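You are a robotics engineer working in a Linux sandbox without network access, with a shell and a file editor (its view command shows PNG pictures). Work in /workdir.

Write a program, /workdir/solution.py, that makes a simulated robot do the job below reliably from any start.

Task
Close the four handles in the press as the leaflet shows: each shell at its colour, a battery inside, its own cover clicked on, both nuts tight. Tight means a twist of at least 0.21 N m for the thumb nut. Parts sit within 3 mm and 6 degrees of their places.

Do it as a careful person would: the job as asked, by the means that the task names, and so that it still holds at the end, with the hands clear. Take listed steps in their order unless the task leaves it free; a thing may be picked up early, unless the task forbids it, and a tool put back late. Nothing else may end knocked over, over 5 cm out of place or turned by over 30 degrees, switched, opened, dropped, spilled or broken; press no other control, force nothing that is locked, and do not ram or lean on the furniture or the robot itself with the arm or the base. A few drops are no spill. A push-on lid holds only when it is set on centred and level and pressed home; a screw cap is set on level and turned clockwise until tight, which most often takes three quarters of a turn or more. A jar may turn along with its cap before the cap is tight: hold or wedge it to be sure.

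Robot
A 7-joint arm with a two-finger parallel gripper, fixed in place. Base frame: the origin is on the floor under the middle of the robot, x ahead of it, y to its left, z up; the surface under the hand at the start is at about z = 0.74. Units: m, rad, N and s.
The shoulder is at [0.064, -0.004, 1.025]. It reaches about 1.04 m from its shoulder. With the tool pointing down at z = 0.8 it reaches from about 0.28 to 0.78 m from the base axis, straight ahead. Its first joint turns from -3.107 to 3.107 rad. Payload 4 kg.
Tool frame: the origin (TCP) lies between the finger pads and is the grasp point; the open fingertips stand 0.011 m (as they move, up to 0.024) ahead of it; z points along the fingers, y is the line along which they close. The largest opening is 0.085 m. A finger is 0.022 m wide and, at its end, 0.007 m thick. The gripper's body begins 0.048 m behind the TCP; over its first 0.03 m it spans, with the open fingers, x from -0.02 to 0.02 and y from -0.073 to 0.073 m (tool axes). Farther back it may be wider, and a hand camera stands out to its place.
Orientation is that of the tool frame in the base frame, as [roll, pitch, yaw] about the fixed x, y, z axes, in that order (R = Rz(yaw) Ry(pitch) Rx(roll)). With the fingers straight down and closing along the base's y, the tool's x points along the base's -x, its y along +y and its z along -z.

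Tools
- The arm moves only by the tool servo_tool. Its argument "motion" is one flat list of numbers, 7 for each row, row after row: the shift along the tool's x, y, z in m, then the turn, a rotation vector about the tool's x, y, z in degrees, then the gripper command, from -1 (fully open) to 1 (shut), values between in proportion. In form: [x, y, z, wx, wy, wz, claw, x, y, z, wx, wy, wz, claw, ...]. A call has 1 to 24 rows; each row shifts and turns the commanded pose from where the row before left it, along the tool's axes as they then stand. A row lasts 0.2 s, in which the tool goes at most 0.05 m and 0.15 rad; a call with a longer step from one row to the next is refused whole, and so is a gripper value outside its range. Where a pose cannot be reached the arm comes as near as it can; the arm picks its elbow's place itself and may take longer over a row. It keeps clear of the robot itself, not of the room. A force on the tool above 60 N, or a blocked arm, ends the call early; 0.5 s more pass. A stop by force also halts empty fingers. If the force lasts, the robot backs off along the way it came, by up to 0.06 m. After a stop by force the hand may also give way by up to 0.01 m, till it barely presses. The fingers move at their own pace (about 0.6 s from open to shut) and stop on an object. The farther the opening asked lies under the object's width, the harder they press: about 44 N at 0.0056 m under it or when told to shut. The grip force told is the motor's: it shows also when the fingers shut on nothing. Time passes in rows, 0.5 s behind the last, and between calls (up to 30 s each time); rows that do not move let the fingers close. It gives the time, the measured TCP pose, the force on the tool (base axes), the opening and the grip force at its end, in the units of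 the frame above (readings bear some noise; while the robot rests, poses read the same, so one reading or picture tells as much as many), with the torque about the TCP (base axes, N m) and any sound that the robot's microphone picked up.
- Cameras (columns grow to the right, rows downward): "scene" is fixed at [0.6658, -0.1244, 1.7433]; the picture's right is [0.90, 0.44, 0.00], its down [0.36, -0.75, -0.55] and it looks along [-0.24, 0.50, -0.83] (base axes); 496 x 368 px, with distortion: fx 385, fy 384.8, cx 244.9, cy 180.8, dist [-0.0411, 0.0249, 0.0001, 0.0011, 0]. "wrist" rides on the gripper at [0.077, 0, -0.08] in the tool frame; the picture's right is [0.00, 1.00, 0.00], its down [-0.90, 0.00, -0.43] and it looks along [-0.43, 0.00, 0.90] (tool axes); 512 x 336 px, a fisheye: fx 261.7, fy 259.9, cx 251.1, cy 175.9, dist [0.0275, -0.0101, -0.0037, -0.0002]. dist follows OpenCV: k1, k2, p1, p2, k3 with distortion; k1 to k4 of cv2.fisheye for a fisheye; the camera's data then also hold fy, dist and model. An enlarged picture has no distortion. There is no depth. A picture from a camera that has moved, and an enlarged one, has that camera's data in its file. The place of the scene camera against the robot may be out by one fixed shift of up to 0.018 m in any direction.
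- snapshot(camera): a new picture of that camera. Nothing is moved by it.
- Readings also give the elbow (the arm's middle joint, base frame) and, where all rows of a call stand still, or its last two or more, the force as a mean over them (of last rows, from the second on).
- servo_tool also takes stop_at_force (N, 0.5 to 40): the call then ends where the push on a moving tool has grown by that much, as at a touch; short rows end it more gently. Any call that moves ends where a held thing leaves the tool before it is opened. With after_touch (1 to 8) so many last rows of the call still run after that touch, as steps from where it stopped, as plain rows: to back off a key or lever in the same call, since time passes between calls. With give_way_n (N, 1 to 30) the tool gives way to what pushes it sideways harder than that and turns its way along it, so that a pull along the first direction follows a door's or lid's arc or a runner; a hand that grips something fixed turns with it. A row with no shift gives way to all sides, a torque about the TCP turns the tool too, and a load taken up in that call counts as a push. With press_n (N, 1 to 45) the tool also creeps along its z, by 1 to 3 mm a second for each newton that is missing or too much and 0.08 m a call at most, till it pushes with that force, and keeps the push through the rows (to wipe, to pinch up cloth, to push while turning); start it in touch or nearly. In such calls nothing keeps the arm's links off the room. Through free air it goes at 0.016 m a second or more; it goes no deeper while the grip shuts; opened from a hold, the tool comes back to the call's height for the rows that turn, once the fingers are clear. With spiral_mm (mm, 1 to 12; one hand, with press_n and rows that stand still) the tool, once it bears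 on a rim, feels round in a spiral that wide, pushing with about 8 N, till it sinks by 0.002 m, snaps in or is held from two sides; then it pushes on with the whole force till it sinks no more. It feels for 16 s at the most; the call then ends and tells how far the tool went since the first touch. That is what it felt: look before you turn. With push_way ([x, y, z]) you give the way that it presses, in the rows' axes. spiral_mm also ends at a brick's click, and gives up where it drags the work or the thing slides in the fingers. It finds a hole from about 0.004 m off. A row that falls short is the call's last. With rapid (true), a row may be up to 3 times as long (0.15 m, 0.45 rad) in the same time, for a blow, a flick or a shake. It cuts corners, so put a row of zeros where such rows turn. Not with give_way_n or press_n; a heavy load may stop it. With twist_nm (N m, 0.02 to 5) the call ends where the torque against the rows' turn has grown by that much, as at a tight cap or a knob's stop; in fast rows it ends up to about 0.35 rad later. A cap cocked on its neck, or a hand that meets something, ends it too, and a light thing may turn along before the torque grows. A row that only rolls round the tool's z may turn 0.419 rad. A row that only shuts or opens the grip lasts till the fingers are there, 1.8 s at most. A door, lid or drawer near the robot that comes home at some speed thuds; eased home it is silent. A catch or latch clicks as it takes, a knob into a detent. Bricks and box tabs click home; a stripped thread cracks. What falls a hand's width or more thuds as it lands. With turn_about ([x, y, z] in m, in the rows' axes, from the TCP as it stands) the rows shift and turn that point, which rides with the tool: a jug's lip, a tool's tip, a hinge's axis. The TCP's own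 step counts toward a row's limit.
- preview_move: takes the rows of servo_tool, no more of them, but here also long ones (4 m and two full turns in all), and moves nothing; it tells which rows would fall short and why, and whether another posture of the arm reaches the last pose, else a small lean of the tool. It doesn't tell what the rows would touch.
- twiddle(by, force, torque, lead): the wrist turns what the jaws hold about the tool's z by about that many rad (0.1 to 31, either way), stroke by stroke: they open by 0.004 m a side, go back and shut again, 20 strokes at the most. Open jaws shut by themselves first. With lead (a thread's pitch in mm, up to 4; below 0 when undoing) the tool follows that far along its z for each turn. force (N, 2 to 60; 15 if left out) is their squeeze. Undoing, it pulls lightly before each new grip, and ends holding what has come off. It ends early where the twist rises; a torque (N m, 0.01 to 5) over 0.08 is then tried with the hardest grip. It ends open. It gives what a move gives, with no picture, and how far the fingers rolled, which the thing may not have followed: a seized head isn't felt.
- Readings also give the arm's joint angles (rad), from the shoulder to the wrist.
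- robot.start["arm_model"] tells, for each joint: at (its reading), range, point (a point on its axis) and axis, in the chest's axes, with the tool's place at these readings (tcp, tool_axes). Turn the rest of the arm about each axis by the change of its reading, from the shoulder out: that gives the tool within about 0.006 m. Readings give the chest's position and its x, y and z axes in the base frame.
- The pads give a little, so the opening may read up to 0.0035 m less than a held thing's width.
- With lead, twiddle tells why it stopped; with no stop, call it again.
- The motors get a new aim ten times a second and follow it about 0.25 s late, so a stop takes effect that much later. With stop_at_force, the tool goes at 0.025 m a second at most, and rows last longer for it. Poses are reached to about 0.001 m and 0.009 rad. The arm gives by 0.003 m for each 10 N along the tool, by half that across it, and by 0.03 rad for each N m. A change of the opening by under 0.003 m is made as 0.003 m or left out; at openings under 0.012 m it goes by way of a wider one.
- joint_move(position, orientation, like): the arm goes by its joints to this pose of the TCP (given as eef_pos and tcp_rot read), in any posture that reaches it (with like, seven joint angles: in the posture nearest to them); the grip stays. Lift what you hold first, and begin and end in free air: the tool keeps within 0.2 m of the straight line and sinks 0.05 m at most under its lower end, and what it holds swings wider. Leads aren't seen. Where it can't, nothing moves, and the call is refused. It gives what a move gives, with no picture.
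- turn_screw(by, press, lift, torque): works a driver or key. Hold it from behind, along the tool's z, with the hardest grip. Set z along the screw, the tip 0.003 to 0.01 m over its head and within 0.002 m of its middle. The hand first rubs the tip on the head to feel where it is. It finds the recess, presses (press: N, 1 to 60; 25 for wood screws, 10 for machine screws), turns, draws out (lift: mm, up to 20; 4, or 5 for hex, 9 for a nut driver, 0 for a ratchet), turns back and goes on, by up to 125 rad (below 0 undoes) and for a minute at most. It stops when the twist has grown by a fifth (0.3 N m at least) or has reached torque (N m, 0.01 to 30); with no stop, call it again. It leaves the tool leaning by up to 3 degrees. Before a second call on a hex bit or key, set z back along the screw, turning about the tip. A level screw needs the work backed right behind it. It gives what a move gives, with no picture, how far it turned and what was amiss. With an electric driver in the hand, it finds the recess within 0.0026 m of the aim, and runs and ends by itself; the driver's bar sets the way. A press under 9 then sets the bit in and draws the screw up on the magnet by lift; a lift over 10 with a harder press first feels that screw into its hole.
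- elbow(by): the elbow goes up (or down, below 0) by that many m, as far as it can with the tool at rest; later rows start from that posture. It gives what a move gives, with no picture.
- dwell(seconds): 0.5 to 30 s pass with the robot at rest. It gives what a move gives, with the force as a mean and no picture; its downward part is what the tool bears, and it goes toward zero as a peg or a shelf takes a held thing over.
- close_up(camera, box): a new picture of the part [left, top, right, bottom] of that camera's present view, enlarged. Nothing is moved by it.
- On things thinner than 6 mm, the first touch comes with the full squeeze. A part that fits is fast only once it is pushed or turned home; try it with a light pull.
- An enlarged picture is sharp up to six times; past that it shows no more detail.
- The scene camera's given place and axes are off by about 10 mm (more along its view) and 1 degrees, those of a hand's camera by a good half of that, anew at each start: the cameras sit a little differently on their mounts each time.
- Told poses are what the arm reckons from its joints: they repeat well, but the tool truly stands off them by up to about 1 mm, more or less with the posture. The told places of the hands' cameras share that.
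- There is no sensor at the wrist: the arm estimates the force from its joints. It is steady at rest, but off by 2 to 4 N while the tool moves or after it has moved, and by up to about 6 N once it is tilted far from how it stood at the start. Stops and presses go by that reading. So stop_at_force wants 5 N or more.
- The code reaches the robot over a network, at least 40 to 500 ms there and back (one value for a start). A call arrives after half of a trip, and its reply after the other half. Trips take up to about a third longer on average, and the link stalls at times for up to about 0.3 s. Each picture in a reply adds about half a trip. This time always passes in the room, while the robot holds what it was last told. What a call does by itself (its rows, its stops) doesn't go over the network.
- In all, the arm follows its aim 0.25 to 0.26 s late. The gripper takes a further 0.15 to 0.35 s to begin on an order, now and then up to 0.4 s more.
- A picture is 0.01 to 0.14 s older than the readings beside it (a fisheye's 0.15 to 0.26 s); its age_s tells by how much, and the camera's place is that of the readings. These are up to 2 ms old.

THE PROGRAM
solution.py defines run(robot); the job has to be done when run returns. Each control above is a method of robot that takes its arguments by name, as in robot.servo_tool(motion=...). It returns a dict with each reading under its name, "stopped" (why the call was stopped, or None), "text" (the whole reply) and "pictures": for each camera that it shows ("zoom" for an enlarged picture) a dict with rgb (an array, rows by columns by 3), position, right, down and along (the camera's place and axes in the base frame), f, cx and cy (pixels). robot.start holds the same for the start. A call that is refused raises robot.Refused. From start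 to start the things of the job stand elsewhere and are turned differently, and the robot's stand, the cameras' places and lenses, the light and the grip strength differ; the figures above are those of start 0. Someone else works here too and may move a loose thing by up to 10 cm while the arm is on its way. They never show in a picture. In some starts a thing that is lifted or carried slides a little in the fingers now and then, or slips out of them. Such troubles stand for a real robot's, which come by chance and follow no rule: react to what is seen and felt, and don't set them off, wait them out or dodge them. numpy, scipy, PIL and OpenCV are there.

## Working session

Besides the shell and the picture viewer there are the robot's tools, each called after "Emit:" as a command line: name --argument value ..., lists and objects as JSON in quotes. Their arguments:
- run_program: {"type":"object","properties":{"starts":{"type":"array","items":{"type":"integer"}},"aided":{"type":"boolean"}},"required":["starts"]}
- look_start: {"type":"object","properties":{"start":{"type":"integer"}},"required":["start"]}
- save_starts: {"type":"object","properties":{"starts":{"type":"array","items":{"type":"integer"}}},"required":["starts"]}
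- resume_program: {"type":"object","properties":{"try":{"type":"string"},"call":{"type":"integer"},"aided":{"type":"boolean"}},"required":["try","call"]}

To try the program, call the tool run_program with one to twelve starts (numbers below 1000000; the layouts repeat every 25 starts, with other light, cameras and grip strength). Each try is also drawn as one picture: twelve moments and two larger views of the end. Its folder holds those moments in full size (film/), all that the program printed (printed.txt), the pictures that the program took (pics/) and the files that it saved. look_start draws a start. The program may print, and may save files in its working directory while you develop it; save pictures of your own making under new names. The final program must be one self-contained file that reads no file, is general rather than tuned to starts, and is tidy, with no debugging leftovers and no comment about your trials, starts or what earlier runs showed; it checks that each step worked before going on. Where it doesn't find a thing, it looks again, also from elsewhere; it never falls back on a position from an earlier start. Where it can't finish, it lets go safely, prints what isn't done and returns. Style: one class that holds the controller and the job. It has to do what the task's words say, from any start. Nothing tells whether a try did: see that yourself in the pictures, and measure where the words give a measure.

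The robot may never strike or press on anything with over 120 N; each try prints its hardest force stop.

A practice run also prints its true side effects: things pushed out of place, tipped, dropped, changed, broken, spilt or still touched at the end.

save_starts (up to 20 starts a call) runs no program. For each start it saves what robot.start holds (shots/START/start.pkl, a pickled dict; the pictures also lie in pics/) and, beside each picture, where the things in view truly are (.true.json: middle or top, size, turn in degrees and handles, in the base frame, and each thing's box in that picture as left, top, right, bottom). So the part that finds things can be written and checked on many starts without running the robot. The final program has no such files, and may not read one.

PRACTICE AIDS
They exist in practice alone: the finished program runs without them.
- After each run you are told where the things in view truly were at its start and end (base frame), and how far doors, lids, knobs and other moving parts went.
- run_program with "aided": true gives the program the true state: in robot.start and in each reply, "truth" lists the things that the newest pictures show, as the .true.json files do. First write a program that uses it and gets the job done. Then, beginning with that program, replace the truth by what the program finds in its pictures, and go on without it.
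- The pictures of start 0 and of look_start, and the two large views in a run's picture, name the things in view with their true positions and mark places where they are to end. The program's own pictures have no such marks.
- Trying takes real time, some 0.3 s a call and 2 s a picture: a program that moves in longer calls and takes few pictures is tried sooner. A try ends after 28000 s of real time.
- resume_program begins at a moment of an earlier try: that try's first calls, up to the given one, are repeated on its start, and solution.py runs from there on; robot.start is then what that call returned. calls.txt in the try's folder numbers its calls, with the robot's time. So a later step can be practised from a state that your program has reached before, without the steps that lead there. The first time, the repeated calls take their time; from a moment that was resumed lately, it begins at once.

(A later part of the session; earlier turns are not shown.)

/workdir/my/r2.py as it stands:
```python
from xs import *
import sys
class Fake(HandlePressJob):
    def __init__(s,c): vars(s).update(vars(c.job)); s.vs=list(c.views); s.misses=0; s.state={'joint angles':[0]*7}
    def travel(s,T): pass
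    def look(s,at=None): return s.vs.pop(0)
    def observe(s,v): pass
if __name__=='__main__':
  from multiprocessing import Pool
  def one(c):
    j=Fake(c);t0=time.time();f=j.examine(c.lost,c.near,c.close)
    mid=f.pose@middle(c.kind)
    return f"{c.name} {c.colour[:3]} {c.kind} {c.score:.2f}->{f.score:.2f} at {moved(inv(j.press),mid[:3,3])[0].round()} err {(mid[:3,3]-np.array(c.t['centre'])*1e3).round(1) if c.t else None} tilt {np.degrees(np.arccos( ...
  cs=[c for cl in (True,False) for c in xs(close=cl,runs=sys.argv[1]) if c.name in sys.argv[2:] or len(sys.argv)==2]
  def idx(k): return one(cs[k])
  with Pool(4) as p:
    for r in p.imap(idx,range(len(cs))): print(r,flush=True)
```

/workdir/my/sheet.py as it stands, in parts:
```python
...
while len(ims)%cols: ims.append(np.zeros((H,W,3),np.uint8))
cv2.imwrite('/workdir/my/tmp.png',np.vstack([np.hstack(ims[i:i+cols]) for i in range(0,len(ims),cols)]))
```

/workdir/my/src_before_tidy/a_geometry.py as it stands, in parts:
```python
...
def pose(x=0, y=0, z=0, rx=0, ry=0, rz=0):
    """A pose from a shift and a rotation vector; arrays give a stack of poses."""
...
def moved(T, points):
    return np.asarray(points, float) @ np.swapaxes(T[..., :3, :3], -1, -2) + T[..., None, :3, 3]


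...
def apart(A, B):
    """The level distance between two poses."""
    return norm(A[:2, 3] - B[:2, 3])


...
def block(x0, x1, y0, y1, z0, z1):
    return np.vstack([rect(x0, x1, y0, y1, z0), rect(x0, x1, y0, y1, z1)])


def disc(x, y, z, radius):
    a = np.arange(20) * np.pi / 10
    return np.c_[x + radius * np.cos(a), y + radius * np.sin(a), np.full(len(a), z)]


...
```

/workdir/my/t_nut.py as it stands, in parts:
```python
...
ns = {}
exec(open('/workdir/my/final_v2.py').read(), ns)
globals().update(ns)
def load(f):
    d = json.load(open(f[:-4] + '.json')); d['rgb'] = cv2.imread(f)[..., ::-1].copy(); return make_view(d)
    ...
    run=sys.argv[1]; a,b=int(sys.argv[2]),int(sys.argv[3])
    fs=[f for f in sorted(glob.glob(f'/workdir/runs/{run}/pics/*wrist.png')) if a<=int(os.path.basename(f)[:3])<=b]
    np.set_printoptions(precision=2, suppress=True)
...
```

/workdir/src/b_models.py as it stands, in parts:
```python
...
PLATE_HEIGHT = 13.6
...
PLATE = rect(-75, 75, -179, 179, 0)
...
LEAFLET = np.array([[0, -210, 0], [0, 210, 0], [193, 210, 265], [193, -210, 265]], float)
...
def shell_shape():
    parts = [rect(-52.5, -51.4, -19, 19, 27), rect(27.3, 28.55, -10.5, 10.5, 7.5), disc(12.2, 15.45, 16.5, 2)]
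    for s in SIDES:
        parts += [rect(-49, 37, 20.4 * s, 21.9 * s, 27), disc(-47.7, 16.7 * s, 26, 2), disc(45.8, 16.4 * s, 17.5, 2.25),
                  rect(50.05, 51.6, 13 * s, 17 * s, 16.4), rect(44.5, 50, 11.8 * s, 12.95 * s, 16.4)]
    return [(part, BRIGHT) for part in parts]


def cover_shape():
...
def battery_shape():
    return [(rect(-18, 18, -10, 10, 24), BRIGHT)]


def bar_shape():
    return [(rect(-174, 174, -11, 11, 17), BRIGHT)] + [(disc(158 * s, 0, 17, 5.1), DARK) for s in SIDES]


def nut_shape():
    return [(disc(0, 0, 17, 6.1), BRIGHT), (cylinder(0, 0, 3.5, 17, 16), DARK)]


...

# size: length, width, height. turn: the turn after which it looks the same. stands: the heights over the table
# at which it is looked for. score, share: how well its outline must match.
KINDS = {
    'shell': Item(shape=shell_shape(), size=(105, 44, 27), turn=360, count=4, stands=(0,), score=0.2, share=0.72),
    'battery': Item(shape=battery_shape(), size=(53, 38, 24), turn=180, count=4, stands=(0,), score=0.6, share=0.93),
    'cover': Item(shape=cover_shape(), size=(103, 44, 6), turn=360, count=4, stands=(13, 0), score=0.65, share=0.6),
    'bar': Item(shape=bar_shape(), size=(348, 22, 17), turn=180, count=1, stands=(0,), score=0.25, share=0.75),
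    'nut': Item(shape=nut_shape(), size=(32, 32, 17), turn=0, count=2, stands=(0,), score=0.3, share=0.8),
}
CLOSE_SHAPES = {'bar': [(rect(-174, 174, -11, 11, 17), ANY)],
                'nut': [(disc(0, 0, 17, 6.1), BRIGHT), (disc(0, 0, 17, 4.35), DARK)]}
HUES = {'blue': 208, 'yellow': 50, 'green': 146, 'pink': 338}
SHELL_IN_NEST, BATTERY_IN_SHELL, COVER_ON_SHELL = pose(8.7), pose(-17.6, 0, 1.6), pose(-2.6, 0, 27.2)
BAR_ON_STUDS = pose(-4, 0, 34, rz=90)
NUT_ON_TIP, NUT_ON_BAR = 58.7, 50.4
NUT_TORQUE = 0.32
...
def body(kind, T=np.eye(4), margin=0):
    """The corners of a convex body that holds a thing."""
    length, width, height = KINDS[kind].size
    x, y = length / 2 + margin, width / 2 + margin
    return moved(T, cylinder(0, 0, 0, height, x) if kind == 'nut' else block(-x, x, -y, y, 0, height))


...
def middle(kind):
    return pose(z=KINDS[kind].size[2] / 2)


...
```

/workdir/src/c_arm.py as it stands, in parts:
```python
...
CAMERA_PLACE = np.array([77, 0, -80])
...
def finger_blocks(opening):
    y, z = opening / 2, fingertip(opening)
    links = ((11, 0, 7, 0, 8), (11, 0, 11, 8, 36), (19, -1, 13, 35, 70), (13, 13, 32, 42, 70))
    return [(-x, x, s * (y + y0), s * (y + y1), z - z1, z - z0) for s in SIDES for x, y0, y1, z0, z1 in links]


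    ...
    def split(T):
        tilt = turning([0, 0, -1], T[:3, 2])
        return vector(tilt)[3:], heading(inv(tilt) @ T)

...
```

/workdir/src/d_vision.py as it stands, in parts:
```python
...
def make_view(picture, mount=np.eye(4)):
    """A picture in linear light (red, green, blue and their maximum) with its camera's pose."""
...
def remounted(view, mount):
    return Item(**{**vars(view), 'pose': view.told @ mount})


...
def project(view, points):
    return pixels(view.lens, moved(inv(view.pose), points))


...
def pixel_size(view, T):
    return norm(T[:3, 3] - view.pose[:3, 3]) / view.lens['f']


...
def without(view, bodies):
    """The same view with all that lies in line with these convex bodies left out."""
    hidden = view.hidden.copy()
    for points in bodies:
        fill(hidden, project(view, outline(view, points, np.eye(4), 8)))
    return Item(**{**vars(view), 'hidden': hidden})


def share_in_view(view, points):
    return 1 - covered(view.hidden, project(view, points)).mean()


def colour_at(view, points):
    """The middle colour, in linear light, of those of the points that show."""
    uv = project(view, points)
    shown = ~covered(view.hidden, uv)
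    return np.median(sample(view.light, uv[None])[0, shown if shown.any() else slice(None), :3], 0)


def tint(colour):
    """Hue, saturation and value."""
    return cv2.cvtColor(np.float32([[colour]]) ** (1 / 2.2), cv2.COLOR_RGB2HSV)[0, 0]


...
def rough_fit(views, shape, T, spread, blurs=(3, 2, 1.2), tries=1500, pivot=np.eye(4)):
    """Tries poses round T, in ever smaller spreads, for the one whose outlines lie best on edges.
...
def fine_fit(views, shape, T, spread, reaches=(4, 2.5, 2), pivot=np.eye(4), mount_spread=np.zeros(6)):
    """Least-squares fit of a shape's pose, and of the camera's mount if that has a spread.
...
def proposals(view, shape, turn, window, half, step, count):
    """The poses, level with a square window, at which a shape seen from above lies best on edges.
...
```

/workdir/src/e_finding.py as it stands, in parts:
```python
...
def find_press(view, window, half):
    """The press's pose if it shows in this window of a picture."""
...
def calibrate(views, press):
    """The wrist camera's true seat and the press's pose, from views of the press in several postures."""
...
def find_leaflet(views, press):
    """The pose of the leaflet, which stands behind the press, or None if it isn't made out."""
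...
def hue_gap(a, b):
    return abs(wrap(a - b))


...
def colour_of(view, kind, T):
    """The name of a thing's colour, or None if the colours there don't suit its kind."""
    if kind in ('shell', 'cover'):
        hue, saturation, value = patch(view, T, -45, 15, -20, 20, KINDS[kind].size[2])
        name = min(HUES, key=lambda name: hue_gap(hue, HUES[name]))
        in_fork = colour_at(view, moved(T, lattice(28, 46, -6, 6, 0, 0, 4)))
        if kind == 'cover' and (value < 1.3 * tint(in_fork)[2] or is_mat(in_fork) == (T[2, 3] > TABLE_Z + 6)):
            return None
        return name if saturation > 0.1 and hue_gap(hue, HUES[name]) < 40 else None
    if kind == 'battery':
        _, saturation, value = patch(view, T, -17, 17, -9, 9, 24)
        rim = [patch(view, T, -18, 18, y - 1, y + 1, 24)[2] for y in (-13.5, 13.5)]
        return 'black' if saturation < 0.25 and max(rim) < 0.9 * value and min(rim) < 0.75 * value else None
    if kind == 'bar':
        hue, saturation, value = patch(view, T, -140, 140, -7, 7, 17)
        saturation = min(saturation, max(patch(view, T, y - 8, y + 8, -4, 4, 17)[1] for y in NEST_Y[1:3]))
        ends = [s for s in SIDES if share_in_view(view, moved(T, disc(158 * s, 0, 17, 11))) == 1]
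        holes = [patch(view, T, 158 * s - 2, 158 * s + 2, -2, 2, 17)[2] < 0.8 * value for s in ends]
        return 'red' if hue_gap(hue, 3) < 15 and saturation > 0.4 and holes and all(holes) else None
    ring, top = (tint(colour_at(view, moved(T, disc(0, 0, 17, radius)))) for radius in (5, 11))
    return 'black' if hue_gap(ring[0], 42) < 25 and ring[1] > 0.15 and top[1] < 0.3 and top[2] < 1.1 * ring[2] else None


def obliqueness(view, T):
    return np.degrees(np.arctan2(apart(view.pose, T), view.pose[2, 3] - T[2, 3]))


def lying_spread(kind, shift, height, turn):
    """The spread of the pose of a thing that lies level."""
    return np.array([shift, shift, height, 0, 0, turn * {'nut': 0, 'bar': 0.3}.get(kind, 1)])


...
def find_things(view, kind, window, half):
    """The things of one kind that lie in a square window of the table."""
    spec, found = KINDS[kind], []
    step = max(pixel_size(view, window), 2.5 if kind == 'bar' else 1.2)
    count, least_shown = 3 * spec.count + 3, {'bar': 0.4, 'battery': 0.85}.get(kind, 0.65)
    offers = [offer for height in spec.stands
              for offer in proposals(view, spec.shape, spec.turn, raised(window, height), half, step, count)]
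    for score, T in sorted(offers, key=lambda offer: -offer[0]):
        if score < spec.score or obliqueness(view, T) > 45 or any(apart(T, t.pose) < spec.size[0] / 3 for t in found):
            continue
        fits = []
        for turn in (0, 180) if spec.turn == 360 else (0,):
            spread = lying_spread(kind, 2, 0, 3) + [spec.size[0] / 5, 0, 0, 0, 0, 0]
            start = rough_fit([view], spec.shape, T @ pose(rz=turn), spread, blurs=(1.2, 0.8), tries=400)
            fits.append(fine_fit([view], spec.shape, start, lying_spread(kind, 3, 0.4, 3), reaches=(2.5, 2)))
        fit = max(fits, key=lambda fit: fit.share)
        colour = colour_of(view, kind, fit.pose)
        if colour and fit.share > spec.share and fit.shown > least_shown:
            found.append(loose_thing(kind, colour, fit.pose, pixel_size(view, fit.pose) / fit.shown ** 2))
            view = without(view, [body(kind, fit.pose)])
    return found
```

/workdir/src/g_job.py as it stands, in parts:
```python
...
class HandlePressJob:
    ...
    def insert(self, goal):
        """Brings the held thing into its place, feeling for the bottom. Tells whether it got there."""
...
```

```bash
cd /workdir && sed -n 100,244p src/d_vision.py
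```

```text
    solids, rows = view.hidden.copy(), []
    top = max(points[:, 2].max() for points, _ in shape)
    for points, contrast in shape:
        chain = outline(view, points, T, spacing * pixel_size(view, T))
        uv = project(view, moved(T, chain))
        if is_solid(points):
            fill(solids, uv)
        if contrast is not UNSEEN:
            along = np.roll(uv, -1, 0) - uv
            turn = np.sign(np.sum(uv[:, 0] * along[:, 1] - uv[:, 1] * along[:, 0]))
            normal = turn * along[:, ::-1] * [1, -1] / (norm(along, axis=1)[:, None] + 1e-9)
            marks = np.tile([contrast, is_solid(points), points[:, 2].min() == top], (len(uv), 1))
            rows.append(np.c_[(chain + np.roll(chain, -1, 0)) / 2, uv + along / 2, normal, marks])
    rows = np.vstack(rows)
    uv, normal, solid, on_top = rows[:, 3:5], rows[:, 5:7], rows[:, 8] > 0, rows[:, 9] > 0
    inner, outer = uv - 2 * normal, uv + 2.5 * normal
    unseen = (covered(view.hidden, inner) | covered(view.hidden, outer)
              | ~on_top & (covered(solids, outer) | ~solid & covered(solids, inner)))
    rows = rows[~unseen]
    return Item(points=rows[:, :3], normal=rows[:, 5:7], contrast=rows[:, 7], shown=1 - unseen.mean())


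def edge_strength(rise, contrast):
    """How well outward changes of colour agree with the contrast that is expected."""
    return np.where(contrast == ANY, norm(rise[..., :3], axis=-1) / 1.5, -contrast * rise[..., 3])


def nearest_edges(view, edges, T, reach):
    """Where the best edge lies on each point's normal, within reach pixels, and whether there is one."""
    uv, normal = project(view, moved(T, edges.points)), edges.normal
    offsets = np.arange(-reach - 2.5, reach + 2.6, 0.25)
    line = uv[:, None] + normal[:, None] * offsets[:, None]
    sideways = normal[:, None, ::-1] * [1, -1]
    profile = sum(sample(view.light, line + side * sideways, cv2.INTER_CUBIC) for side in (-1, 0, 1))
    profile = cv2.GaussianBlur(profile / 3, (17, 1), 2.8)
    strength = edge_strength(2 * (profile[:, 2:] - profile[:, :-2]), edges.contrast[:, None])[:, 8:-8]
    offsets, brightness = offsets[10:-10], profile[:, 10:-10, 3]
    before, here, after = strength[:, :-2], strength[:, 1:-1], strength[:, 2:]
    peaks = (here > before) & (here >= after) & (here > 0.025 * (brightness + 0.03))
    best = np.arange(len(uv)), (peaks * here / (brightness + 0.03) / (1 + (offsets / reach) ** 2)).argmax(1)
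    shift = 0.125 * (before - after)[best] / np.minimum((before - 2 * here + after)[best], -1e-9)
    return uv + normal * (offsets[best[1]] + shift)[:, None], peaks[best]


def rough_fit(views, shape, T, spread, blurs=(3, 2, 1.2), tries=1500, pivot=np.eye(4)):
    """Tries poses round T, in ever smaller spreads, for the one whose outlines lie best on edges.

    The spread is given for shifts along and turns about the axes of the pivot, a frame on the shape."""
    random, best = np.random.default_rng(0), np.zeros(6)

    def at(v):
        return T @ pivot @ pose(*v) @ inv(pivot)

    for stage, blur in enumerate(blurs):
        steps = best + random.uniform(-1, 1, (tries, 6)) * spread / 3 ** stage
        steps[0], score = best, 0
        for view in views:
            edges = edge_points(view, shape, at(best), 8)
            if len(edges.points):
                soft = np.log(cv2.GaussianBlur(view.light, (0, 0), blur) + 0.02)
                uv = project(view, moved(at(steps.T), edges.points))
                rise = sample(soft, uv + blur * edges.normal) - sample(soft, uv - blur * edges.normal)
                score = score + np.tanh(edge_strength(rise, edges.contrast) / 0.25).sum(1)
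        best = steps[np.argmax(score)]
    return at(best)


def fine_fit(views, shape, T, spread, reaches=(4, 2.5, 2), pivot=np.eye(4), mount_spread=np.zeros(6)):
    """Least-squares fit of a shape's pose, and of the camera's mount if that has a spread.

    Gives the pose, the mount's correction, the share of outline points that lie on an edge
    and the share that could be seen."""
    scale = np.r_[spread, mount_spread].astype(float)
    free, v, share, shown = np.flatnonzero(scale), np.zeros(12), 0, 0

    def at(v):
        return T @ pivot @ pose(*v[:6]) @ inv(pivot)

    def misfit(v, matches):
        T_now, mount = at(v), pose(*v[6:])
        offsets = [(pixels(view.lens, moved(inv(view.pose @ mount) @ T_now, points)) - uv) * normal
                   for view, points, uv, normal in matches]
        return np.vstack(offsets).sum(1)

    for reach in reaches:
        matches, expected, shown = [], 0, 0
        for view in views:
            turned = Item(**{**vars(view), 'pose': view.pose @ pose(*v[6:])})
            edges = edge_points(turned, shape, at(v))
            if len(edges.points):
                uv, found = nearest_edges(turned, edges, at(v), reach)
                matches.append((view, edges.points[found], uv[found], edges.normal[found]))
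                expected, shown = expected + len(found), max(shown, edges.shown)
        if sum(len(match[1]) for match in matches) < 8:
            share = 0
            break
        errors = misfit(v, matches)
        slopes = np.array([(misfit(v + 0.01 * np.eye(12)[i], matches) - errors) / 0.01 for i in free]).T
        change, prior = np.zeros(len(free)), 1 / scale[free] ** 2
        for width in np.geomspace(reach / 2, reach / 5, 6):
            weighted = slopes.T / (1 + ((errors + slopes @ change) / width) ** 2)
            change = -np.linalg.solve(weighted @ slopes + np.diag(prior), weighted @ errors + prior * v[free])
        v[free] += change
        share = np.sum(abs(errors + slopes @ change) < 0.6 * reach) / expected
    return Item(pose=at(v), mount=pose(*v[6:]), share=share, shown=shown)


def proposals(view, shape, turn, window, half, step, count):
    """The poses, level with a square window, at which a shape seen from above lies best on edges.

    The flux of the picture's unit gradients through an outline is the sum of their divergence
    inside it, so one correlation scores all places for one turn."""
    top = max(points[:, 2].max() for points, _ in shape)
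    radius = int(max(norm(points[:, :2], axis=1).max() for points, _ in shape) / step) + 3
    axis = np.arange(-half, half + step, step)
    x, y = np.meshgrid(axis, axis)
    uv = project(view, moved(window, np.c_[x.ravel(), y.ravel(), np.full(x.size, top)])).reshape(x.shape + (2,))
    blur = max(0.4 * step / pixel_size(view, window), 0.3)
    image = np.log(cv2.GaussianBlur(sample(cv2.GaussianBlur(view.light[..., 3], (0, 0), blur), uv), (0, 0), 0.6) + 0.02)
    gy, gx = np.gradient(image)
    gain = (sample(view.hidden, uv, cv2.INTER_NEAREST) == 0) / np.sqrt(gx ** 2 + gy ** 2 + 0.06 ** 2)
    flux = np.float32(-np.gradient(gx * gain, axis=1) - np.gradient(gy * gain, axis=0))

    size, centre = 8 * (2 * radius + 1), 8 * radius + 3.5
    layers = np.zeros((2, size, size), np.uint8)
    for points, contrast in shape:
        fill(layers[int(contrast == DARK)], cv2.convexHull(np.float32(points[:, :2] * 8 / step + centre))[:, 0])
    drawing = np.float32(layers[0]) - layers[1]
    length = np.hypot(*np.gradient(cv2.GaussianBlur(drawing, (0, 0), 1))).sum() / 8
    angles = np.linspace(0, turn, max(int(turn * radius / 100), 1), endpoint=False)
    score, angle_at = np.full(flux.shape, -1, np.float32), np.zeros(flux.shape)
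    for angle in angles:
        turned = cv2.warpAffine(drawing, cv2.getRotationMatrix2D((centre, centre), -angle, 1), (size, size))
        kernel = cv2.resize(turned, (size // 8, size // 8), interpolation=cv2.INTER_AREA) / length
        now = cv2.filter2D(flux, -1, kernel, borderType=cv2.BORDER_CONSTANT)
        angle_at[now > score] = angle
        score = np.maximum(score, now)
    found = []
    for _ in range(count):
        at = np.unravel_index(score.argmax(), score.shape)
        found.append((score[at], window @ pose(x[at], y[at], rz=angle_at[at])))
        score[np.hypot(x - x[at], y - y[at]) < 20] = -1
    return found
```

```bash
cd /workdir && cat > my/t_nut2.py <<'EOF'
import sys; sys.path.insert(0,'/workdir/my')
from t_nut import *
np.set_printoptions(precision=2, suppress=True)
run=sys.argv[1]; a,b=int(sys.argv[2]),int(sys.argv[3]); places=eval(sys.argv[4])
fs=[f for f in sorted(glob.glob(f'/workdir/runs/{run}/pics/*wrist.png')) if a<=int(os.path.basename(f)[:3])<=b]
spec=KINDS['nut']; crops=[]
for f in fs:
    view=load(f)
    for p in places:
        T=pose(*p,740)
        if obliqueness(view,T)>45 or share_in_view(view,body('nut',T))<1: continue
        offers=proposals(view, spec.shape, 0, T, 60, max(pixel_size(view,T),1.2), 2)
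        if not offers: continue
        score,T=offers[0]
        spread = lying_spread('nut', 2, 0, 3) + [spec.size[0] / 5, 0, 0, 0, 0, 0]
        start = rough_fit([view], spec.shape, T, spread, blurs=(1.2, 0.8), tries=400)
        fit = fine_fit([view], spec.shape, start, lying_spread('nut', 3, 0.4, 3), reaches=(2.5, 2))
        ring, top = (colour_at(view, moved(fit.pose, disc(0, 0, 17, r))) for r in (5, 11))
        print(os.path.basename(f)[:3], f'sc={score:.2f} sh={fit.share:.2f} shown={fit.shown:.2f}', fit.pose[:2,3].round(), tint(ring), tint(top), colour_of(view,'nut',fit.pose))
        u,v=project(view, moved(fit.pose,[0,0,17]))[0]
        c=cv2.getRectSubPix(cv2.imread(f),(60,60),(float(u),float(v))); c=cv2.resize(c,None,fx=4,fy=4,interpolation=cv2.INTER_CUBIC)
        cv2.putText(c,os.path.basename(f)[:3],(3,14),0,0.5,(0,255,255),1); crops.append(c)
while len(crops)%6: crops.append(0*crops[0])
cv2.imwrite('/workdir/my/tmp.png',np.vstack([np.hstack(crops[i:i+6]) for i in range(0,len(crops),6)]))
EOF
python3 my/t_nut2.py 039_start203 0 460 '[(195,790),(863,132)]'
```

```text
006 sc=0.35 sh=0.89 shown=1.00 [863. 133.] [62.25  0.31  0.9 ] [192.91   0.14   0.42] black
019 sc=0.42 sh=0.50 shown=1.00 [196. 783.] [188.98   0.11   0.53] [130.97   0.09   0.37] None
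034 sc=0.35 sh=0.77 shown=1.00 [861. 132.] [59.13  0.4   0.86] [195.37   0.14   0.41] black
037 sc=0.52 sh=0.50 shown=1.00 [859. 136.] [174.86   0.11   0.3 ] [37.1   0.18  0.13] None
043 sc=0.38 sh=0.52 shown=1.00 [199. 785.] [193.13   0.11   0.58] [154.61   0.15   0.36] None
058 sc=0.31 sh=0.65 shown=1.00 [861. 129.] [61.3   0.36  0.9 ] [195.4    0.13   0.41] black
066 sc=0.39 sh=0.41 shown=1.00 [201. 784.] [193.79   0.12   0.52] [94.53  0.07  0.39] None
289 sc=0.47 sh=0.35 shown=1.00 [860. 139.] [180.27   0.12   0.36] [53.62  0.16  0.14] None
324 sc=0.41 sh=0.46 shown=1.00 [860. 132.] [51.19  0.56  0.85] [192.65   0.14   0.35] black
381 sc=0.12 sh=0.00 shown=1.00 [815.  95.] [156.97   0.37   0.58] [156.29   0.37   0.58] None
383 sc=0.11 sh=0.00 shown=1.00 [911. 165.] [156.78   0.39   0.5 ] [157.33   0.39   0.5 ] None
387 sc=0.37 sh=0.91 shown=1.00 [191. 788.] [69.83  0.18  0.91] [195.76   0.12   0.52] None
397 sc=0.10 sh=0.00 shown=1.00 [852. 162.] [158.59   0.37   0.65] [159.52   0.36   0.66] None
404 sc=0.39 sh=0.54 shown=1.00 [202. 788.] [193.43   0.12   0.51] [131.87   0.21   0.31] None
437 sc=0.11 sh=0.00 shown=1.00 [831. 104.] [156.55   0.37   0.53] [156.83   0.38   0.53] None
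439 sc=0.13 sh=0.00 shown=1.00 [900. 101.] [155.87   0.37   0.59] [156.85   0.37   0.59] None
441 sc=0.09 sh=0.00 shown=1.00 [837. 120.] [156.94   0.36   0.63] [157.82   0.37   0.63] None
443 sc=0.37 sh=0.41 shown=1.00 [197. 781.] [182.25   0.12   0.38] [162.32   0.22   0.36] None
446 sc=0.38 sh=0.57 shown=1.00 [199. 786.] [191.63   0.12   0.49] [88.37  0.12  0.36] None
448 sc=0.51 sh=0.39 shown=1.00 [190. 786.] [189.97   0.12   0.42] [152.99   0.11   0.4 ] None
456 sc=0.59 sh=0.46 shown=1.00 [193. 787.] [49.25  0.57  0.72] [195.49   0.15   0.28] black
```

View /workdir/my/tmp.png

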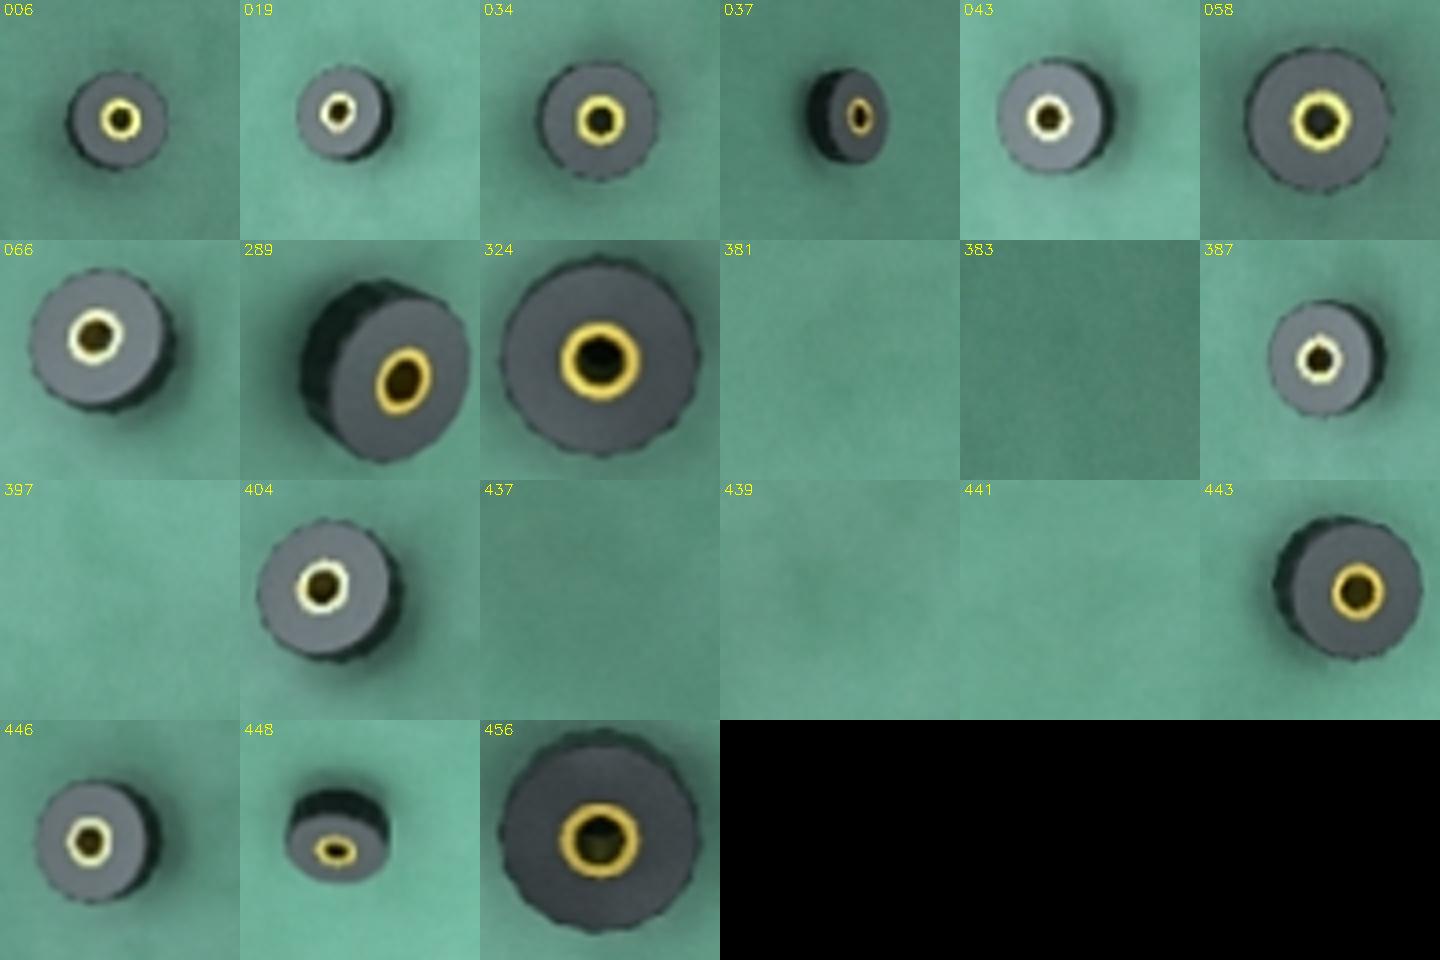

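```bash
cd /workdir && cat my/r6.py; ls runs | cut -c1-3 | sort | uniq -c | tr '\n' ' '; ls shots | tr '\n' ' '
```

```text
import os; os.environ['OMP_NUM_THREADS']=os.environ['OPENBLAS_NUM_THREADS']='1'
from r2 import *
from multiprocessing import Pool
cv2.setNumThreads(1)
tag=sys.argv[1]; kinds=sys.argv[2].split(',') if len(sys.argv)>2 else list(KINDS)
files=sorted(glob.glob('/workdir/runs/018*/x_*.pkl')+glob.glob('/workdir/runs/019*/x_*.pkl')+glob.glob('/workdir/runs/020*/x_*.pkl'))
def one(f):
  for c in xs(close=None,files=[f]):
    if not c.t or c.kind not in kinds: return None
    j=Fake(c); f=j.examine(c.lost,c.near,c.close)
    mid=f.pose@middle(c.kind); tr=np.array(c.t['centre'])*1e3
    return c.name,(c.kind,c.colour,c.close,round(float(f.score),2),round(float(norm(mid[:3,3]-tr)),1),round(float(np.degrees(np.arccos(f.pose[2,2].clip(-1,1))))),c.ttilt,round(float(norm(c.near[:2,3]-tr[:2]))))
with Pool(2) as p: R=dict(r for r in p.map(one,files,1) if r)
pickle.dump(R,open(f'/workdir/my/r6_{tag}.pkl','wb')); print(len(R))
      1 002       1 003       1 004       1 005       1 006       1 007       1 008       6 009       2 010       8 011       1 012       1 013       1 014      12 015       1 016      10 017      12 018       1 019      12 020       2 021       1 022       1 023      10 024       1 025       1 026       1 027       1 028       1 029      12 030       2 031       1 032      12 033       1 034       1 035       1 036       4 037      12 038      12 039 0 1 10 11 2 3 4 5 6 7 8 9 
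```

Emit:
save_starts --starts '[12,13,14,15,16,17,18,19,20,21,22,23,24]'

```text
shots/12: start.pkl, pics/000_scene.true.json, pics/000_wrist.true.json
shots/13: start.pkl, pics/000_scene.true.json, pics/000_wrist.true.json
shots/14: start.pkl, pics/000_scene.true.json, pics/000_wrist.true.json
shots/15: start.pkl, pics/000_scene.true.json, pics/000_wrist.true.json
shots/16: start.pkl, pics/000_scene.true.json, pics/000_wrist.true.json
shots/17: start.pkl, pics/000_scene.true.json, pics/000_wrist.true.json
shots/18: start.pkl, pics/000_scene.true.json, pics/000_wrist.true.json
shots/19: start.pkl, pics/000_scene.true.json, pics/000_wrist.true.json
shots/20: start.pkl, pics/000_scene.true.json, pics/000_wrist.true.json
shots/21: start.pkl, pics/000_scene.true.json, pics/000_wrist.true.json
shots/22: start.pkl, pics/000_scene.true.json, pics/000_wrist.true.json
shots/23: start.pkl, pics/000_scene.true.json, pics/000_wrist.true.json
shots/24: start.pkl, pics/000_scene.true.json, pics/000_wrist.true.json
```

```bash
cd /workdir && ls shots/3 shots/3/pics; head -c 900 shots/3/pics/000_scene.true.json
```

```text
shots/3:
pics
start.pkl

shots/3/pics:
000_scene.json
000_scene.png
000_scene.true.json
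000_wrist.json
000_wrist.png
000_wrist.true.json
{"time_s": 0.0, "things": [{"name": "pink handle shell", "centre": [0.375, 0.588, 0.754], "size": [0.105, 0.044, 0.027], "yaw": -96.0, "tilt": 0, "foot_top_z": [0.74, 0.767], "box": [143, 184, 185, 206]}, {"name": "battery pack", "centre": [0.184, 0.43, 0.752], "size": [0.053, 0.038, 0.024], "yaw": -134.0, "tilt": 0, "foot_top_z": [0.74, 0.764], "box": [206, 247, 231, 273]}, {"name": "green handle shell", "centre": [0.281, 0.484, 0.754], "size": [0.105, 0.044, 0.027], "yaw": 12.0, "tilt": 0, "foot_top_z": [0.74, 0.767], "box": [189, 206, 211, 246]}, {"name": "battery pack", "centre": [0.504, 0.286, 0.752], "size": [0.053, 0.038, 0.024], "yaw": -41.0, "tilt": 0, "foot_top_z": [0.74, 0.764], "box": [266, 152, 286, 172]}, {"name": "yellow handle shell", "centre": [0.257, 0.657, 0.754], "size": [0.105, 0.044, 0.027], "yaw": 8.0, "tilt": 0, "foot_top_z": [0.74, 0.767], "box": [119, 214, 141, 
```

```bash
cd /workdir && cat > my/sv_cache.py <<'EOF'
import os; os.environ['OMP_NUM_THREADS']=os.environ['OPENBLAS_NUM_THREADS']='1'
import sys, json, glob, pickle, numpy as np, cv2
from multiprocessing import Pool
cv2.setNumThreads(1)
SRC=os.environ.get('SRC')
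exec(open(SRC).read() if SRC else ''.join(open(f).read() for f in sorted(glob.glob('/workdir/src/*.py'))))
CAM=np.eye(4); CAM[:3,3]=CAMERA_PLACE
CAM[:3,:3]=Rotation.from_matrix(np.c_[[0,1,0],[-0.9,0,-0.43],[-0.43,0,0.9]]).as_matrix()
def load(f, mount=np.eye(4)):
    d = json.load(open(f[:-4] + '.json')); d['rgb'] = cv2.imread(f)[..., ::-1].copy(); view=make_view(d,mount)
    view.tool=view.told@inv(CAM); grow = np.array([-2, 2, -1, 1, 0, 3])
    return without(view, [moved(view.tool, block(*b + grow)) for b in finger_blocks(85)])
def survey_files(run):
    fs=sorted(glob.glob(f'{run}/pics/*.png')); out=[]
    for f in fs:
        if os.path.basename(f).startswith('000'): continue
        if 'zoom' in f: break
        if 'wrist' in f: out.append(f)
    return out[:-1]
def one(run):
    fs=survey_files(run)
    if len(fs)<7: return run,None
    for k in range(len(fs)-6):
        view=load(fs[k]); reach=(view.pose[2,3]-753.6)/-view.pose[2,2]
        press=find_press(view,pose(*(view.pose[:2,3]+reach*view.pose[:2,2]),753.6),330)
        if press is not None: break
    else: return run,None
    press[2,3]=753.6
    views=[load(f) for f in fs[k:k+7]]
    seat=calibrate(views,press)
    if not seat: return run,None
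    views=[remounted(v,seat.mount) for v in views]
    return run,dict(files=fs[k:],mount=seat.mount,press=seat.press,leaflet=find_leaflet(views,seat.press))
def truth(run):
    n=int(run.split('start')[1])%25; things={}
    for cam in ('scene','wrist'):
        for t in json.load(open(f'/workdir/shots/{n}/pics/000_{cam}.true.json'))['things']:
            kind=next((k for k,w in (('shell','shell'),('battery','battery'),('cover','handle cover'),('bar','clamp bar'),('nut','thumb nut')) if w in t['name']),None)
            if kind: things[(kind,tuple(t['centre']))]=(kind,pose(t['centre'][0]*1e3,t['centre'][1]*1e3,t['foot_top_z'][0]*1e3,rz=t['yaw']),t['name'])
    return list(things.values())
if __name__=='__main__':
    runs=[r for r in sorted(glob.glob('/workdir/runs/0*')) if os.path.basename(r)[:3] in ('018','020','024','030','033','037','038','039')]
    with Pool(2) as p: R={r:v for r,v in p.map(one,runs,1) if v}
    pickle.dump(R,open('/workdir/my/sv.pkl','wb')); print(len(runs),len(R))
EOF
time python3 my/sv_cache.py
```

```text
86 86
real	1m18.402s
user	2m29.276s
sys	0m5.232s
```

```bash
cd /workdir && cat > my/sv_eval.py <<'EOF'
import sys; sys.path.insert(0,'/workdir/my')
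from sv_cache import *
R=pickle.load(open('/workdir/my/sv.pkl','rb'))
tag=sys.argv[1]; kinds=sys.argv[2].split(',')
def run_one(run):
    c=R[run]; tr=truth(run); out=[]; false=[]
    for k,f in enumerate(c['files']):
        if 2<=k<=5: continue
        view=load(f,c['mount'])
        view=without(view,[moved(c['press'],PLATE)]+([] if c['leaflet'] is None else [moved(c['leaflet'],LEAFLET)]))
        tz=c['press'][2,3]-PLATE_HEIGHT
        reach=(view.pose[2,3]-tz)/-view.pose[2,2]
        window=pose(*(view.pose[:2,3]+reach*view.pose[:2,2]),tz)
        for kind in kinds:
            earlier=list(KINDS)[:list(KINDS).index(kind)]
            rest=without(view,[body(k2,T,1) for k2,T,_ in tr if k2 in earlier and obliqueness(view,T)<45]) if os.environ.get('MASK','1')=='1' else view
            found=find_things(rest,kind,window,min(0.9*reach,330))
            for i,(k2,T,name) in enumerate(tr):
                if k2==kind and obliqueness(view,T)<40 and share_in_view(rest,body(kind,T,2)[:,:])>0.99 and abs(T[:2,3]-window[:2,3]).max()<min(0.9*reach,330):
                    d=min([apart(t.pose,T) for t in found]+[999])
                    out.append((run,f,kind,i,d))
            false+=[(run,f,kind,t.pose[:2,3].round()) for t in found if all(apart(t.pose,T)>12 for k2,T,_ in tr if k2==kind)]
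    return out,false
with Pool(2) as p: res=p.map(run_one,sorted(R),1)
out=sum((r[0] for r in res),[]); false=sum((r[1] for r in res),[])
pickle.dump((out,false),open(f'/workdir/my/sv_{tag}.pkl','wb'))
for kind in kinds:
    o=[x for x in out if x[2]==kind]; per={}
    for run,f,_,i,d in o: per.setdefault((os.path.basename(run),i),[]).append(d<12)
    print(kind,len(o),'found',sum(x[4]<12 for x in o),'things',len(per),'never',[(k,len(v)) for k,v in per.items() if not any(v)])
    print(' false',[(os.path.basename(r),os.path.basename(f)[:3],tuple(p)) for r,f,k,p in false if k==kind])
EOF
time python3 my/sv_eval.py base nut
```

```text
nut 230 found 211 things 165 never [(('018_start80', 13), 2), (('018_start85', 13), 4), (('039_start203', 13), 3)]
 false []
real	0m28.979s
user	0m54.535s
sys	0m2.248s
```

```bash
cd /workdir && cat > my/sv_miss.py <<'EOF'
import sys; sys.path.insert(0,'/workdir/my')
from sv_cache import *
np.set_printoptions(precision=2, suppress=True)
R=pickle.load(open('/workdir/my/sv.pkl','rb')); out,false=pickle.load(open(f'/workdir/my/sv_{sys.argv[1]}.pkl','rb')); crops=[]
K=sys.argv[2]; S=int(sys.argv[3]) if len(sys.argv)>3 else 50
for run,f,kind,i,d in out:
    if d<12 or kind!=K: continue
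    c=R[run]; T=truth(run)[i][1]; view=load(f,c['mount']); spec=KINDS[kind]
    score,P=proposals(view, spec.shape, spec.turn, T, 0.6*spec.size[0]+20, max(pixel_size(view,T),1.2), 1)[0]
    fit=fine_fit([view],spec.shape,rough_fit([view],spec.shape,T,lying_spread(kind,3,0,2),blurs=(1.2,0.8),tries=400),lying_spread(kind,3,0.4,3),reaches=(2.5,2))
    extra=[tint(colour_at(view, moved(fit.pose, disc(0, 0, 17, r)))) for r in (5, 11)] if kind=='nut' else []
    print(len(crops),os.path.basename(run),os.path.basename(f)[:3],f'sc={score:.2f} off={(P-fit.pose)[:2,3]} sh={fit.share:.2f} shown={fit.shown:.2f} d={apart(fit.pose,T):.1f}',*extra,colour_of(view,kind,fit.pose))
    u,v=project(view, moved(T@middle(kind),[0,0,0]))[0]
    im=cv2.resize(cv2.getRectSubPix(cv2.imread(f),(S,S),(float(u),float(v))),(150,150),interpolation=cv2.INTER_CUBIC)
    cv2.putText(im,str(len(crops)),(3,14),0,0.5,(0,255,255),1); crops.append(im)
while len(crops)%8: crops.append(0*crops[0])
cv2.imwrite('/workdir/my/tmp.png',np.vstack([np.hstack(crops[i:i+8]) for i in range(0,len(crops),8)]))
EOF
python3 my/sv_miss.py base nut
```

```text
0 018_start80 022 sc=0.48 off=[ 0.62 -0.53] sh=0.68 shown=1.00 d=2.3 [47.11  0.32  0.81] [36.71  0.02  0.41] black
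1 018_start80 046 sc=0.35 off=[0.55 0.27] sh=0.65 shown=1.00 d=1.5 [52.49  0.3   0.87] [45.06  0.01  0.43] black
2 018_start82 019 sc=0.31 off=[ 7.84 -3.1 ] sh=0.80 shown=1.00 d=1.1 [57.48  0.12  0.75] [221.83   0.13   0.5 ] None
3 018_start85 019 sc=0.33 off=[ 8.61 -7.08] sh=1.00 shown=1.00 d=1.7 [46.6   0.24  0.93] [21.55  0.05  0.46] black
4 018_start85 043 sc=0.32 off=[ 9.62 -3.19] sh=0.91 shown=1.00 d=1.7 [48.77  0.33  0.96] [22.63  0.04  0.44] black
5 018_start85 046 sc=0.49 off=[ -4.98 -12.96] sh=0.93 shown=1.00 d=1.9 [42.26  0.46  0.57] [35.84  0.04  0.25] black
6 018_start85 065 sc=0.32 off=[10.45 -2.37] sh=0.96 shown=1.00 d=1.6 [53.31  0.29  0.98] [12.53  0.04  0.45] black
7 024_start101 034 sc=0.50 off=[13.26  1.75] sh=1.00 shown=1.00 d=1.5 [45.09  0.51  0.7 ] [192.41   0.08   0.3 ] black
8 024_start106 006 sc=0.37 off=[-4.82  3.71] sh=0.98 shown=1.00 d=1.7 [58.98  0.2   0.84] [162.41   0.06   0.48] black
9 030_start126 028 sc=0.50 off=[-8.43 11.61] sh=1.00 shown=1.00 d=0.3 [51.53  0.37  0.73] [192.68   0.09   0.36] black
10 030_start132 019 sc=0.43 off=[1.47 0.86] sh=0.73 shown=1.00 d=1.3 [74.96  0.2   0.77] [189.71   0.1    0.48] None
11 033_start17 025 sc=0.52 off=[ 2.08 -4.54] sh=1.00 shown=1.00 d=2.0 [50.71  0.35  0.72] [138.33   0.03   0.37] black
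12 037_start13 019 sc=0.38 off=[ 7.86 -3.84] sh=0.84 shown=1.00 d=2.0 [65.48  0.33  0.59] [197.87   0.17   0.32] black
13 038_start67 022 sc=0.35 off=[-2.42  0.98] sh=0.77 shown=1.00 d=0.8 [52.6   0.42  0.71] [27.48  0.03  0.33] black
14 038_start70 028 sc=0.47 off=[ 9.96 -8.42] sh=1.00 shown=1.00 d=0.9 [56.54  0.35  0.92] [212.27   0.14   0.42] black
15 039_start202 023 sc=0.36 off=[ 7.28 -8.7 ] sh=0.98 shown=1.00 d=2.3 [50.21  0.19  0.84] [50.98  0.06  0.49] black
16 039_start203 019 sc=0.41 off=[ 3.03 -3.79] sh=1.00 shown=1.00 d=0.3 [75.52  0.15  0.9 ] [194.26   0.12   0.51] None
17 039_start203 043 sc=0.37 off=[ 9.83 -3.62] sh=1.00 shown=1.00 d=0.7 [69.82  0.11  0.96] [194.53   0.12   0.56] None
18 039_start203 066 sc=0.39 off=[10.74 -2.39] sh=1.00 shown=1.00 d=1.3 [74.6   0.15  0.96] [192.19   0.12   0.51] None
```

View /workdir/my/tmp.png

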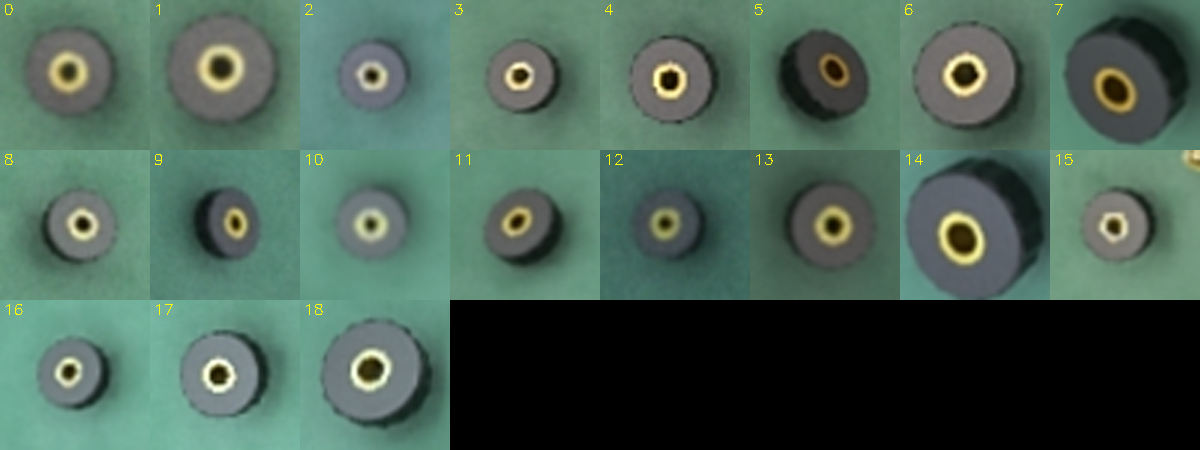

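```bash
cd /workdir && cp -r src my/src_v2 && time python3 my/sv_eval.py baseall shell,battery,cover,bar
```

```text
Still running in the background as job /tmp/bash_jobs.1000/e6377d8371f1 (pid 11654).
```

```bash
cd /workdir; cat /tmp/bash_jobs.1000/e6377d8371f1/stdout /tmp/bash_jobs.1000/e6377d8371f1/stderr; cat /tmp/bash_jobs.1000/e6377d8371f1/rc; ps aux | grep sv_eval | head; cmp solution.py my/final_v2.py && echo same; diff -r src my/src_v2 && echo srcsame
```

```text
agent    11994  0.0  0.0   4320  2640 ?        S    11:05   0:00 grep sv_eval
same
srcsamecat: /tmp/bash_jobs.1000/e6377d8371f1/rc: No such file or directory
```

```bash
cd /workdir && python3 - <<'EOF'
p='src/e_finding.py'; s=open(p).read()
old="""            spread = lying_spread(kind, 2, 0, 3) + [spec.size[0] / 5, 0, 0, 0, 0, 0]
"""
new="""            spread = lying_spread(kind, 2, 0, 3) + np.r_[spec.leeway, 0, 0, 0, 0]
"""
assert old in s; s=s.replace(old,new)
old="""    ring, top = (tint(colour_at(view, moved(T, disc(0, 0, 17, radius)))) for radius in (5, 11))
    return 'black' if hue_gap(ring[0], 42) < 25 and ring[1] > 0.15 and top[1] < 0.3 and top[2] < 1.1 * ring[2] else None
"""
new="""    hole, ring, top = (tint(colour_at(view, moved(T, disc(0, 0, 17, radius)))) for radius in (1.5, 5, 11))
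    brass = hue_gap(ring[0], 42) < 25 and ring[1] > 0.15 and top[2] < 1.1 * ring[2]
    glaring = hue_gap(ring[0], 55) < 35 and ring[2] > 1.4 * max(hole[2], top[2])
    return 'black' if (brass or glaring) and top[1] < 0.3 else None
"""
assert old in s; s=s.replace(old,new)
open(p,'w').write(s)
p='src/b_models.py'; s=open(p).read()
a=s.index("# size: length, width, height."); b=s.index("CLOSE_SHAPES =")
s=s[:a]+'''# size: length, width, height. turn: the turn after which it looks the same. stands: the heights over the table
# at which it is looked for. score, share: how well its outline must match. leeway: how far off a first guess may be.
KINDS = {
    'shell': Item(shape=shell_shape(), size=(105, 44, 27), turn=360, count=4,
                  stands=(0,), score=0.2, share=0.72, leeway=(21, 0)),
    'battery': Item(shape=battery_shape(), size=(53, 38, 24), turn=180, count=4,
                    stands=(0,), score=0.6, share=0.93, leeway=(10.6, 0)),
    'cover': Item(shape=cover_shape(), size=(103, 44, 6), turn=360, count=4,
                  stands=(13, 0), score=0.65, share=0.6, leeway=(20.6, 0)),
    'bar': Item(shape=bar_shape(), size=(348, 22, 17), turn=180, count=1,
                stands=(0,), score=0.25, share=0.75, leeway=(69.6, 0)),
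    'nut': Item(shape=nut_shape(), size=(32, 32, 17), turn=0, count=2,
                stands=(0,), score=0.3, share=0.8, leeway=(12, 12)),
}
'''+s[b:]
open(p,'w').write(s)
EOF
sleep 420; cat /tmp/bash_jobs.1000/e6377d8371f1/stdout /tmp/bash_jobs.1000/e6377d8371f1/stderr
```

```text
shell 613 found 560 things 301 never [(('030_start132', 2), 2)]
 false [('018_start84', '041', (np.float64(130.0), np.float64(559.0))), ('018_start84', '044', (np.float64(130.0), np.float64(559.0))), ('020_start108', '022', (np.float64(201.0), np.float64(462.0))), ('020_start108', '025', (np.float64(201.0), np.float64(461.0))), ('024_start100', '035', (np.float64(253.0), np.float64(596.0))), ('024_start100', '037', (np.float64(253.0), np.float64(597.0))), ('024_start101', '046', (np.float64(251.0), np.float64(713.0))), ('024_start101', '048', (np.float64(251.0), np.float64(714.0))), ('024_start104', '031', (np.float64(132.0), np.float64(631.0))), ('024_start104', '034', (np.float64(132.0), np.float64(631.0))), ('030_start125', '037', (np.float64(259.0), np.float64(601.0))), ('030_start125', '039', (np.float64(259.0), np.float64(601.0))), ('030_start134', '041', (np.float64(98.0), np.float64(481.0))), ('030_start134', '044', (np.float64(98.0), np.float64(482.0))), ('038_start70', '036', (np.float64(193.0), np.float64(444.0))), ('038_start70', '038', (np.float64(193.0), np.float64(445.0)))]
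battery 538 found 537 things 294 never []
 false [('018_start80', '057', (np.float64(922.0), np.float64(-47.0))), ('020_start110', '006', (np.float64(929.0), np.float64(-45.0)))]
cover 594 found 574 things 327 never []
 false []
bar 49 found 49 things 36 never []
 false []

real	30m31.900s
user	60m9.344s
sys	0m12.929s
```

```bash
cd /workdir && time python3 my/sv_eval.py new nut && MASK=0 python3 my/sv_eval.py new0 nut && MASK=0 SRC=my/final_v2.py python3 my/sv_eval.py base0 nut && python3 my/sv_miss.py new nut
```

```text
nut 230 found 225 things 165 never [(('018_start80', 13), 2)]
 false []
nut 230 found 204 things 165 never [(('018_start80', 13), 2), (('018_start81', 14), 1), (('020_start106', 14), 1), (('020_start107', 13), 1), (('033_start13', 13), 1), (('033_start21', 14), 1), (('037_start13', 14), 1), (('038_start71', 14), 1), (('039_start200', 13), 1), (('039_start207', 13), 1)]
 false []
nut 230 found 196 things 165 never [(('018_start80', 13), 2), (('018_start81', 14), 1), (('018_start85', 13), 4), (('020_start106', 14), 1), (('020_start107', 13), 1), (('033_start13', 13), 1), (('033_start21', 14), 1), (('037_start13', 14), 1), (('038_start71', 14), 1), (('039_start200', 13), 1), (('039_start203', 13), 3), (('039_start207', 13), 1)]
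 false []
0 018_start80 022 sc=0.48 off=[ 0.62 -0.53] sh=0.68 shown=1.00 d=2.3 [47.11  0.32  0.81] [36.71  0.02  0.41] black
1 018_start80 046 sc=0.35 off=[0.55 0.27] sh=0.65 shown=1.00 d=1.5 [52.49  0.3   0.87] [45.06  0.01  0.43] black
2 018_start82 019 sc=0.31 off=[ 7.84 -3.1 ] sh=0.80 shown=1.00 d=1.1 [57.48  0.12  0.75] [221.83   0.13   0.5 ] black
3 030_start132 019 sc=0.43 off=[1.47 0.86] sh=0.73 shown=1.00 d=1.3 [74.96  0.2   0.77] [189.71   0.1    0.48] black
4 038_start67 022 sc=0.35 off=[-2.42  0.98] sh=0.77 shown=1.00 d=0.8 [52.6   0.42  0.71] [27.48  0.03  0.33] black
real	0m30.805s
user	0m58.106s
sys	0m2.153s
```

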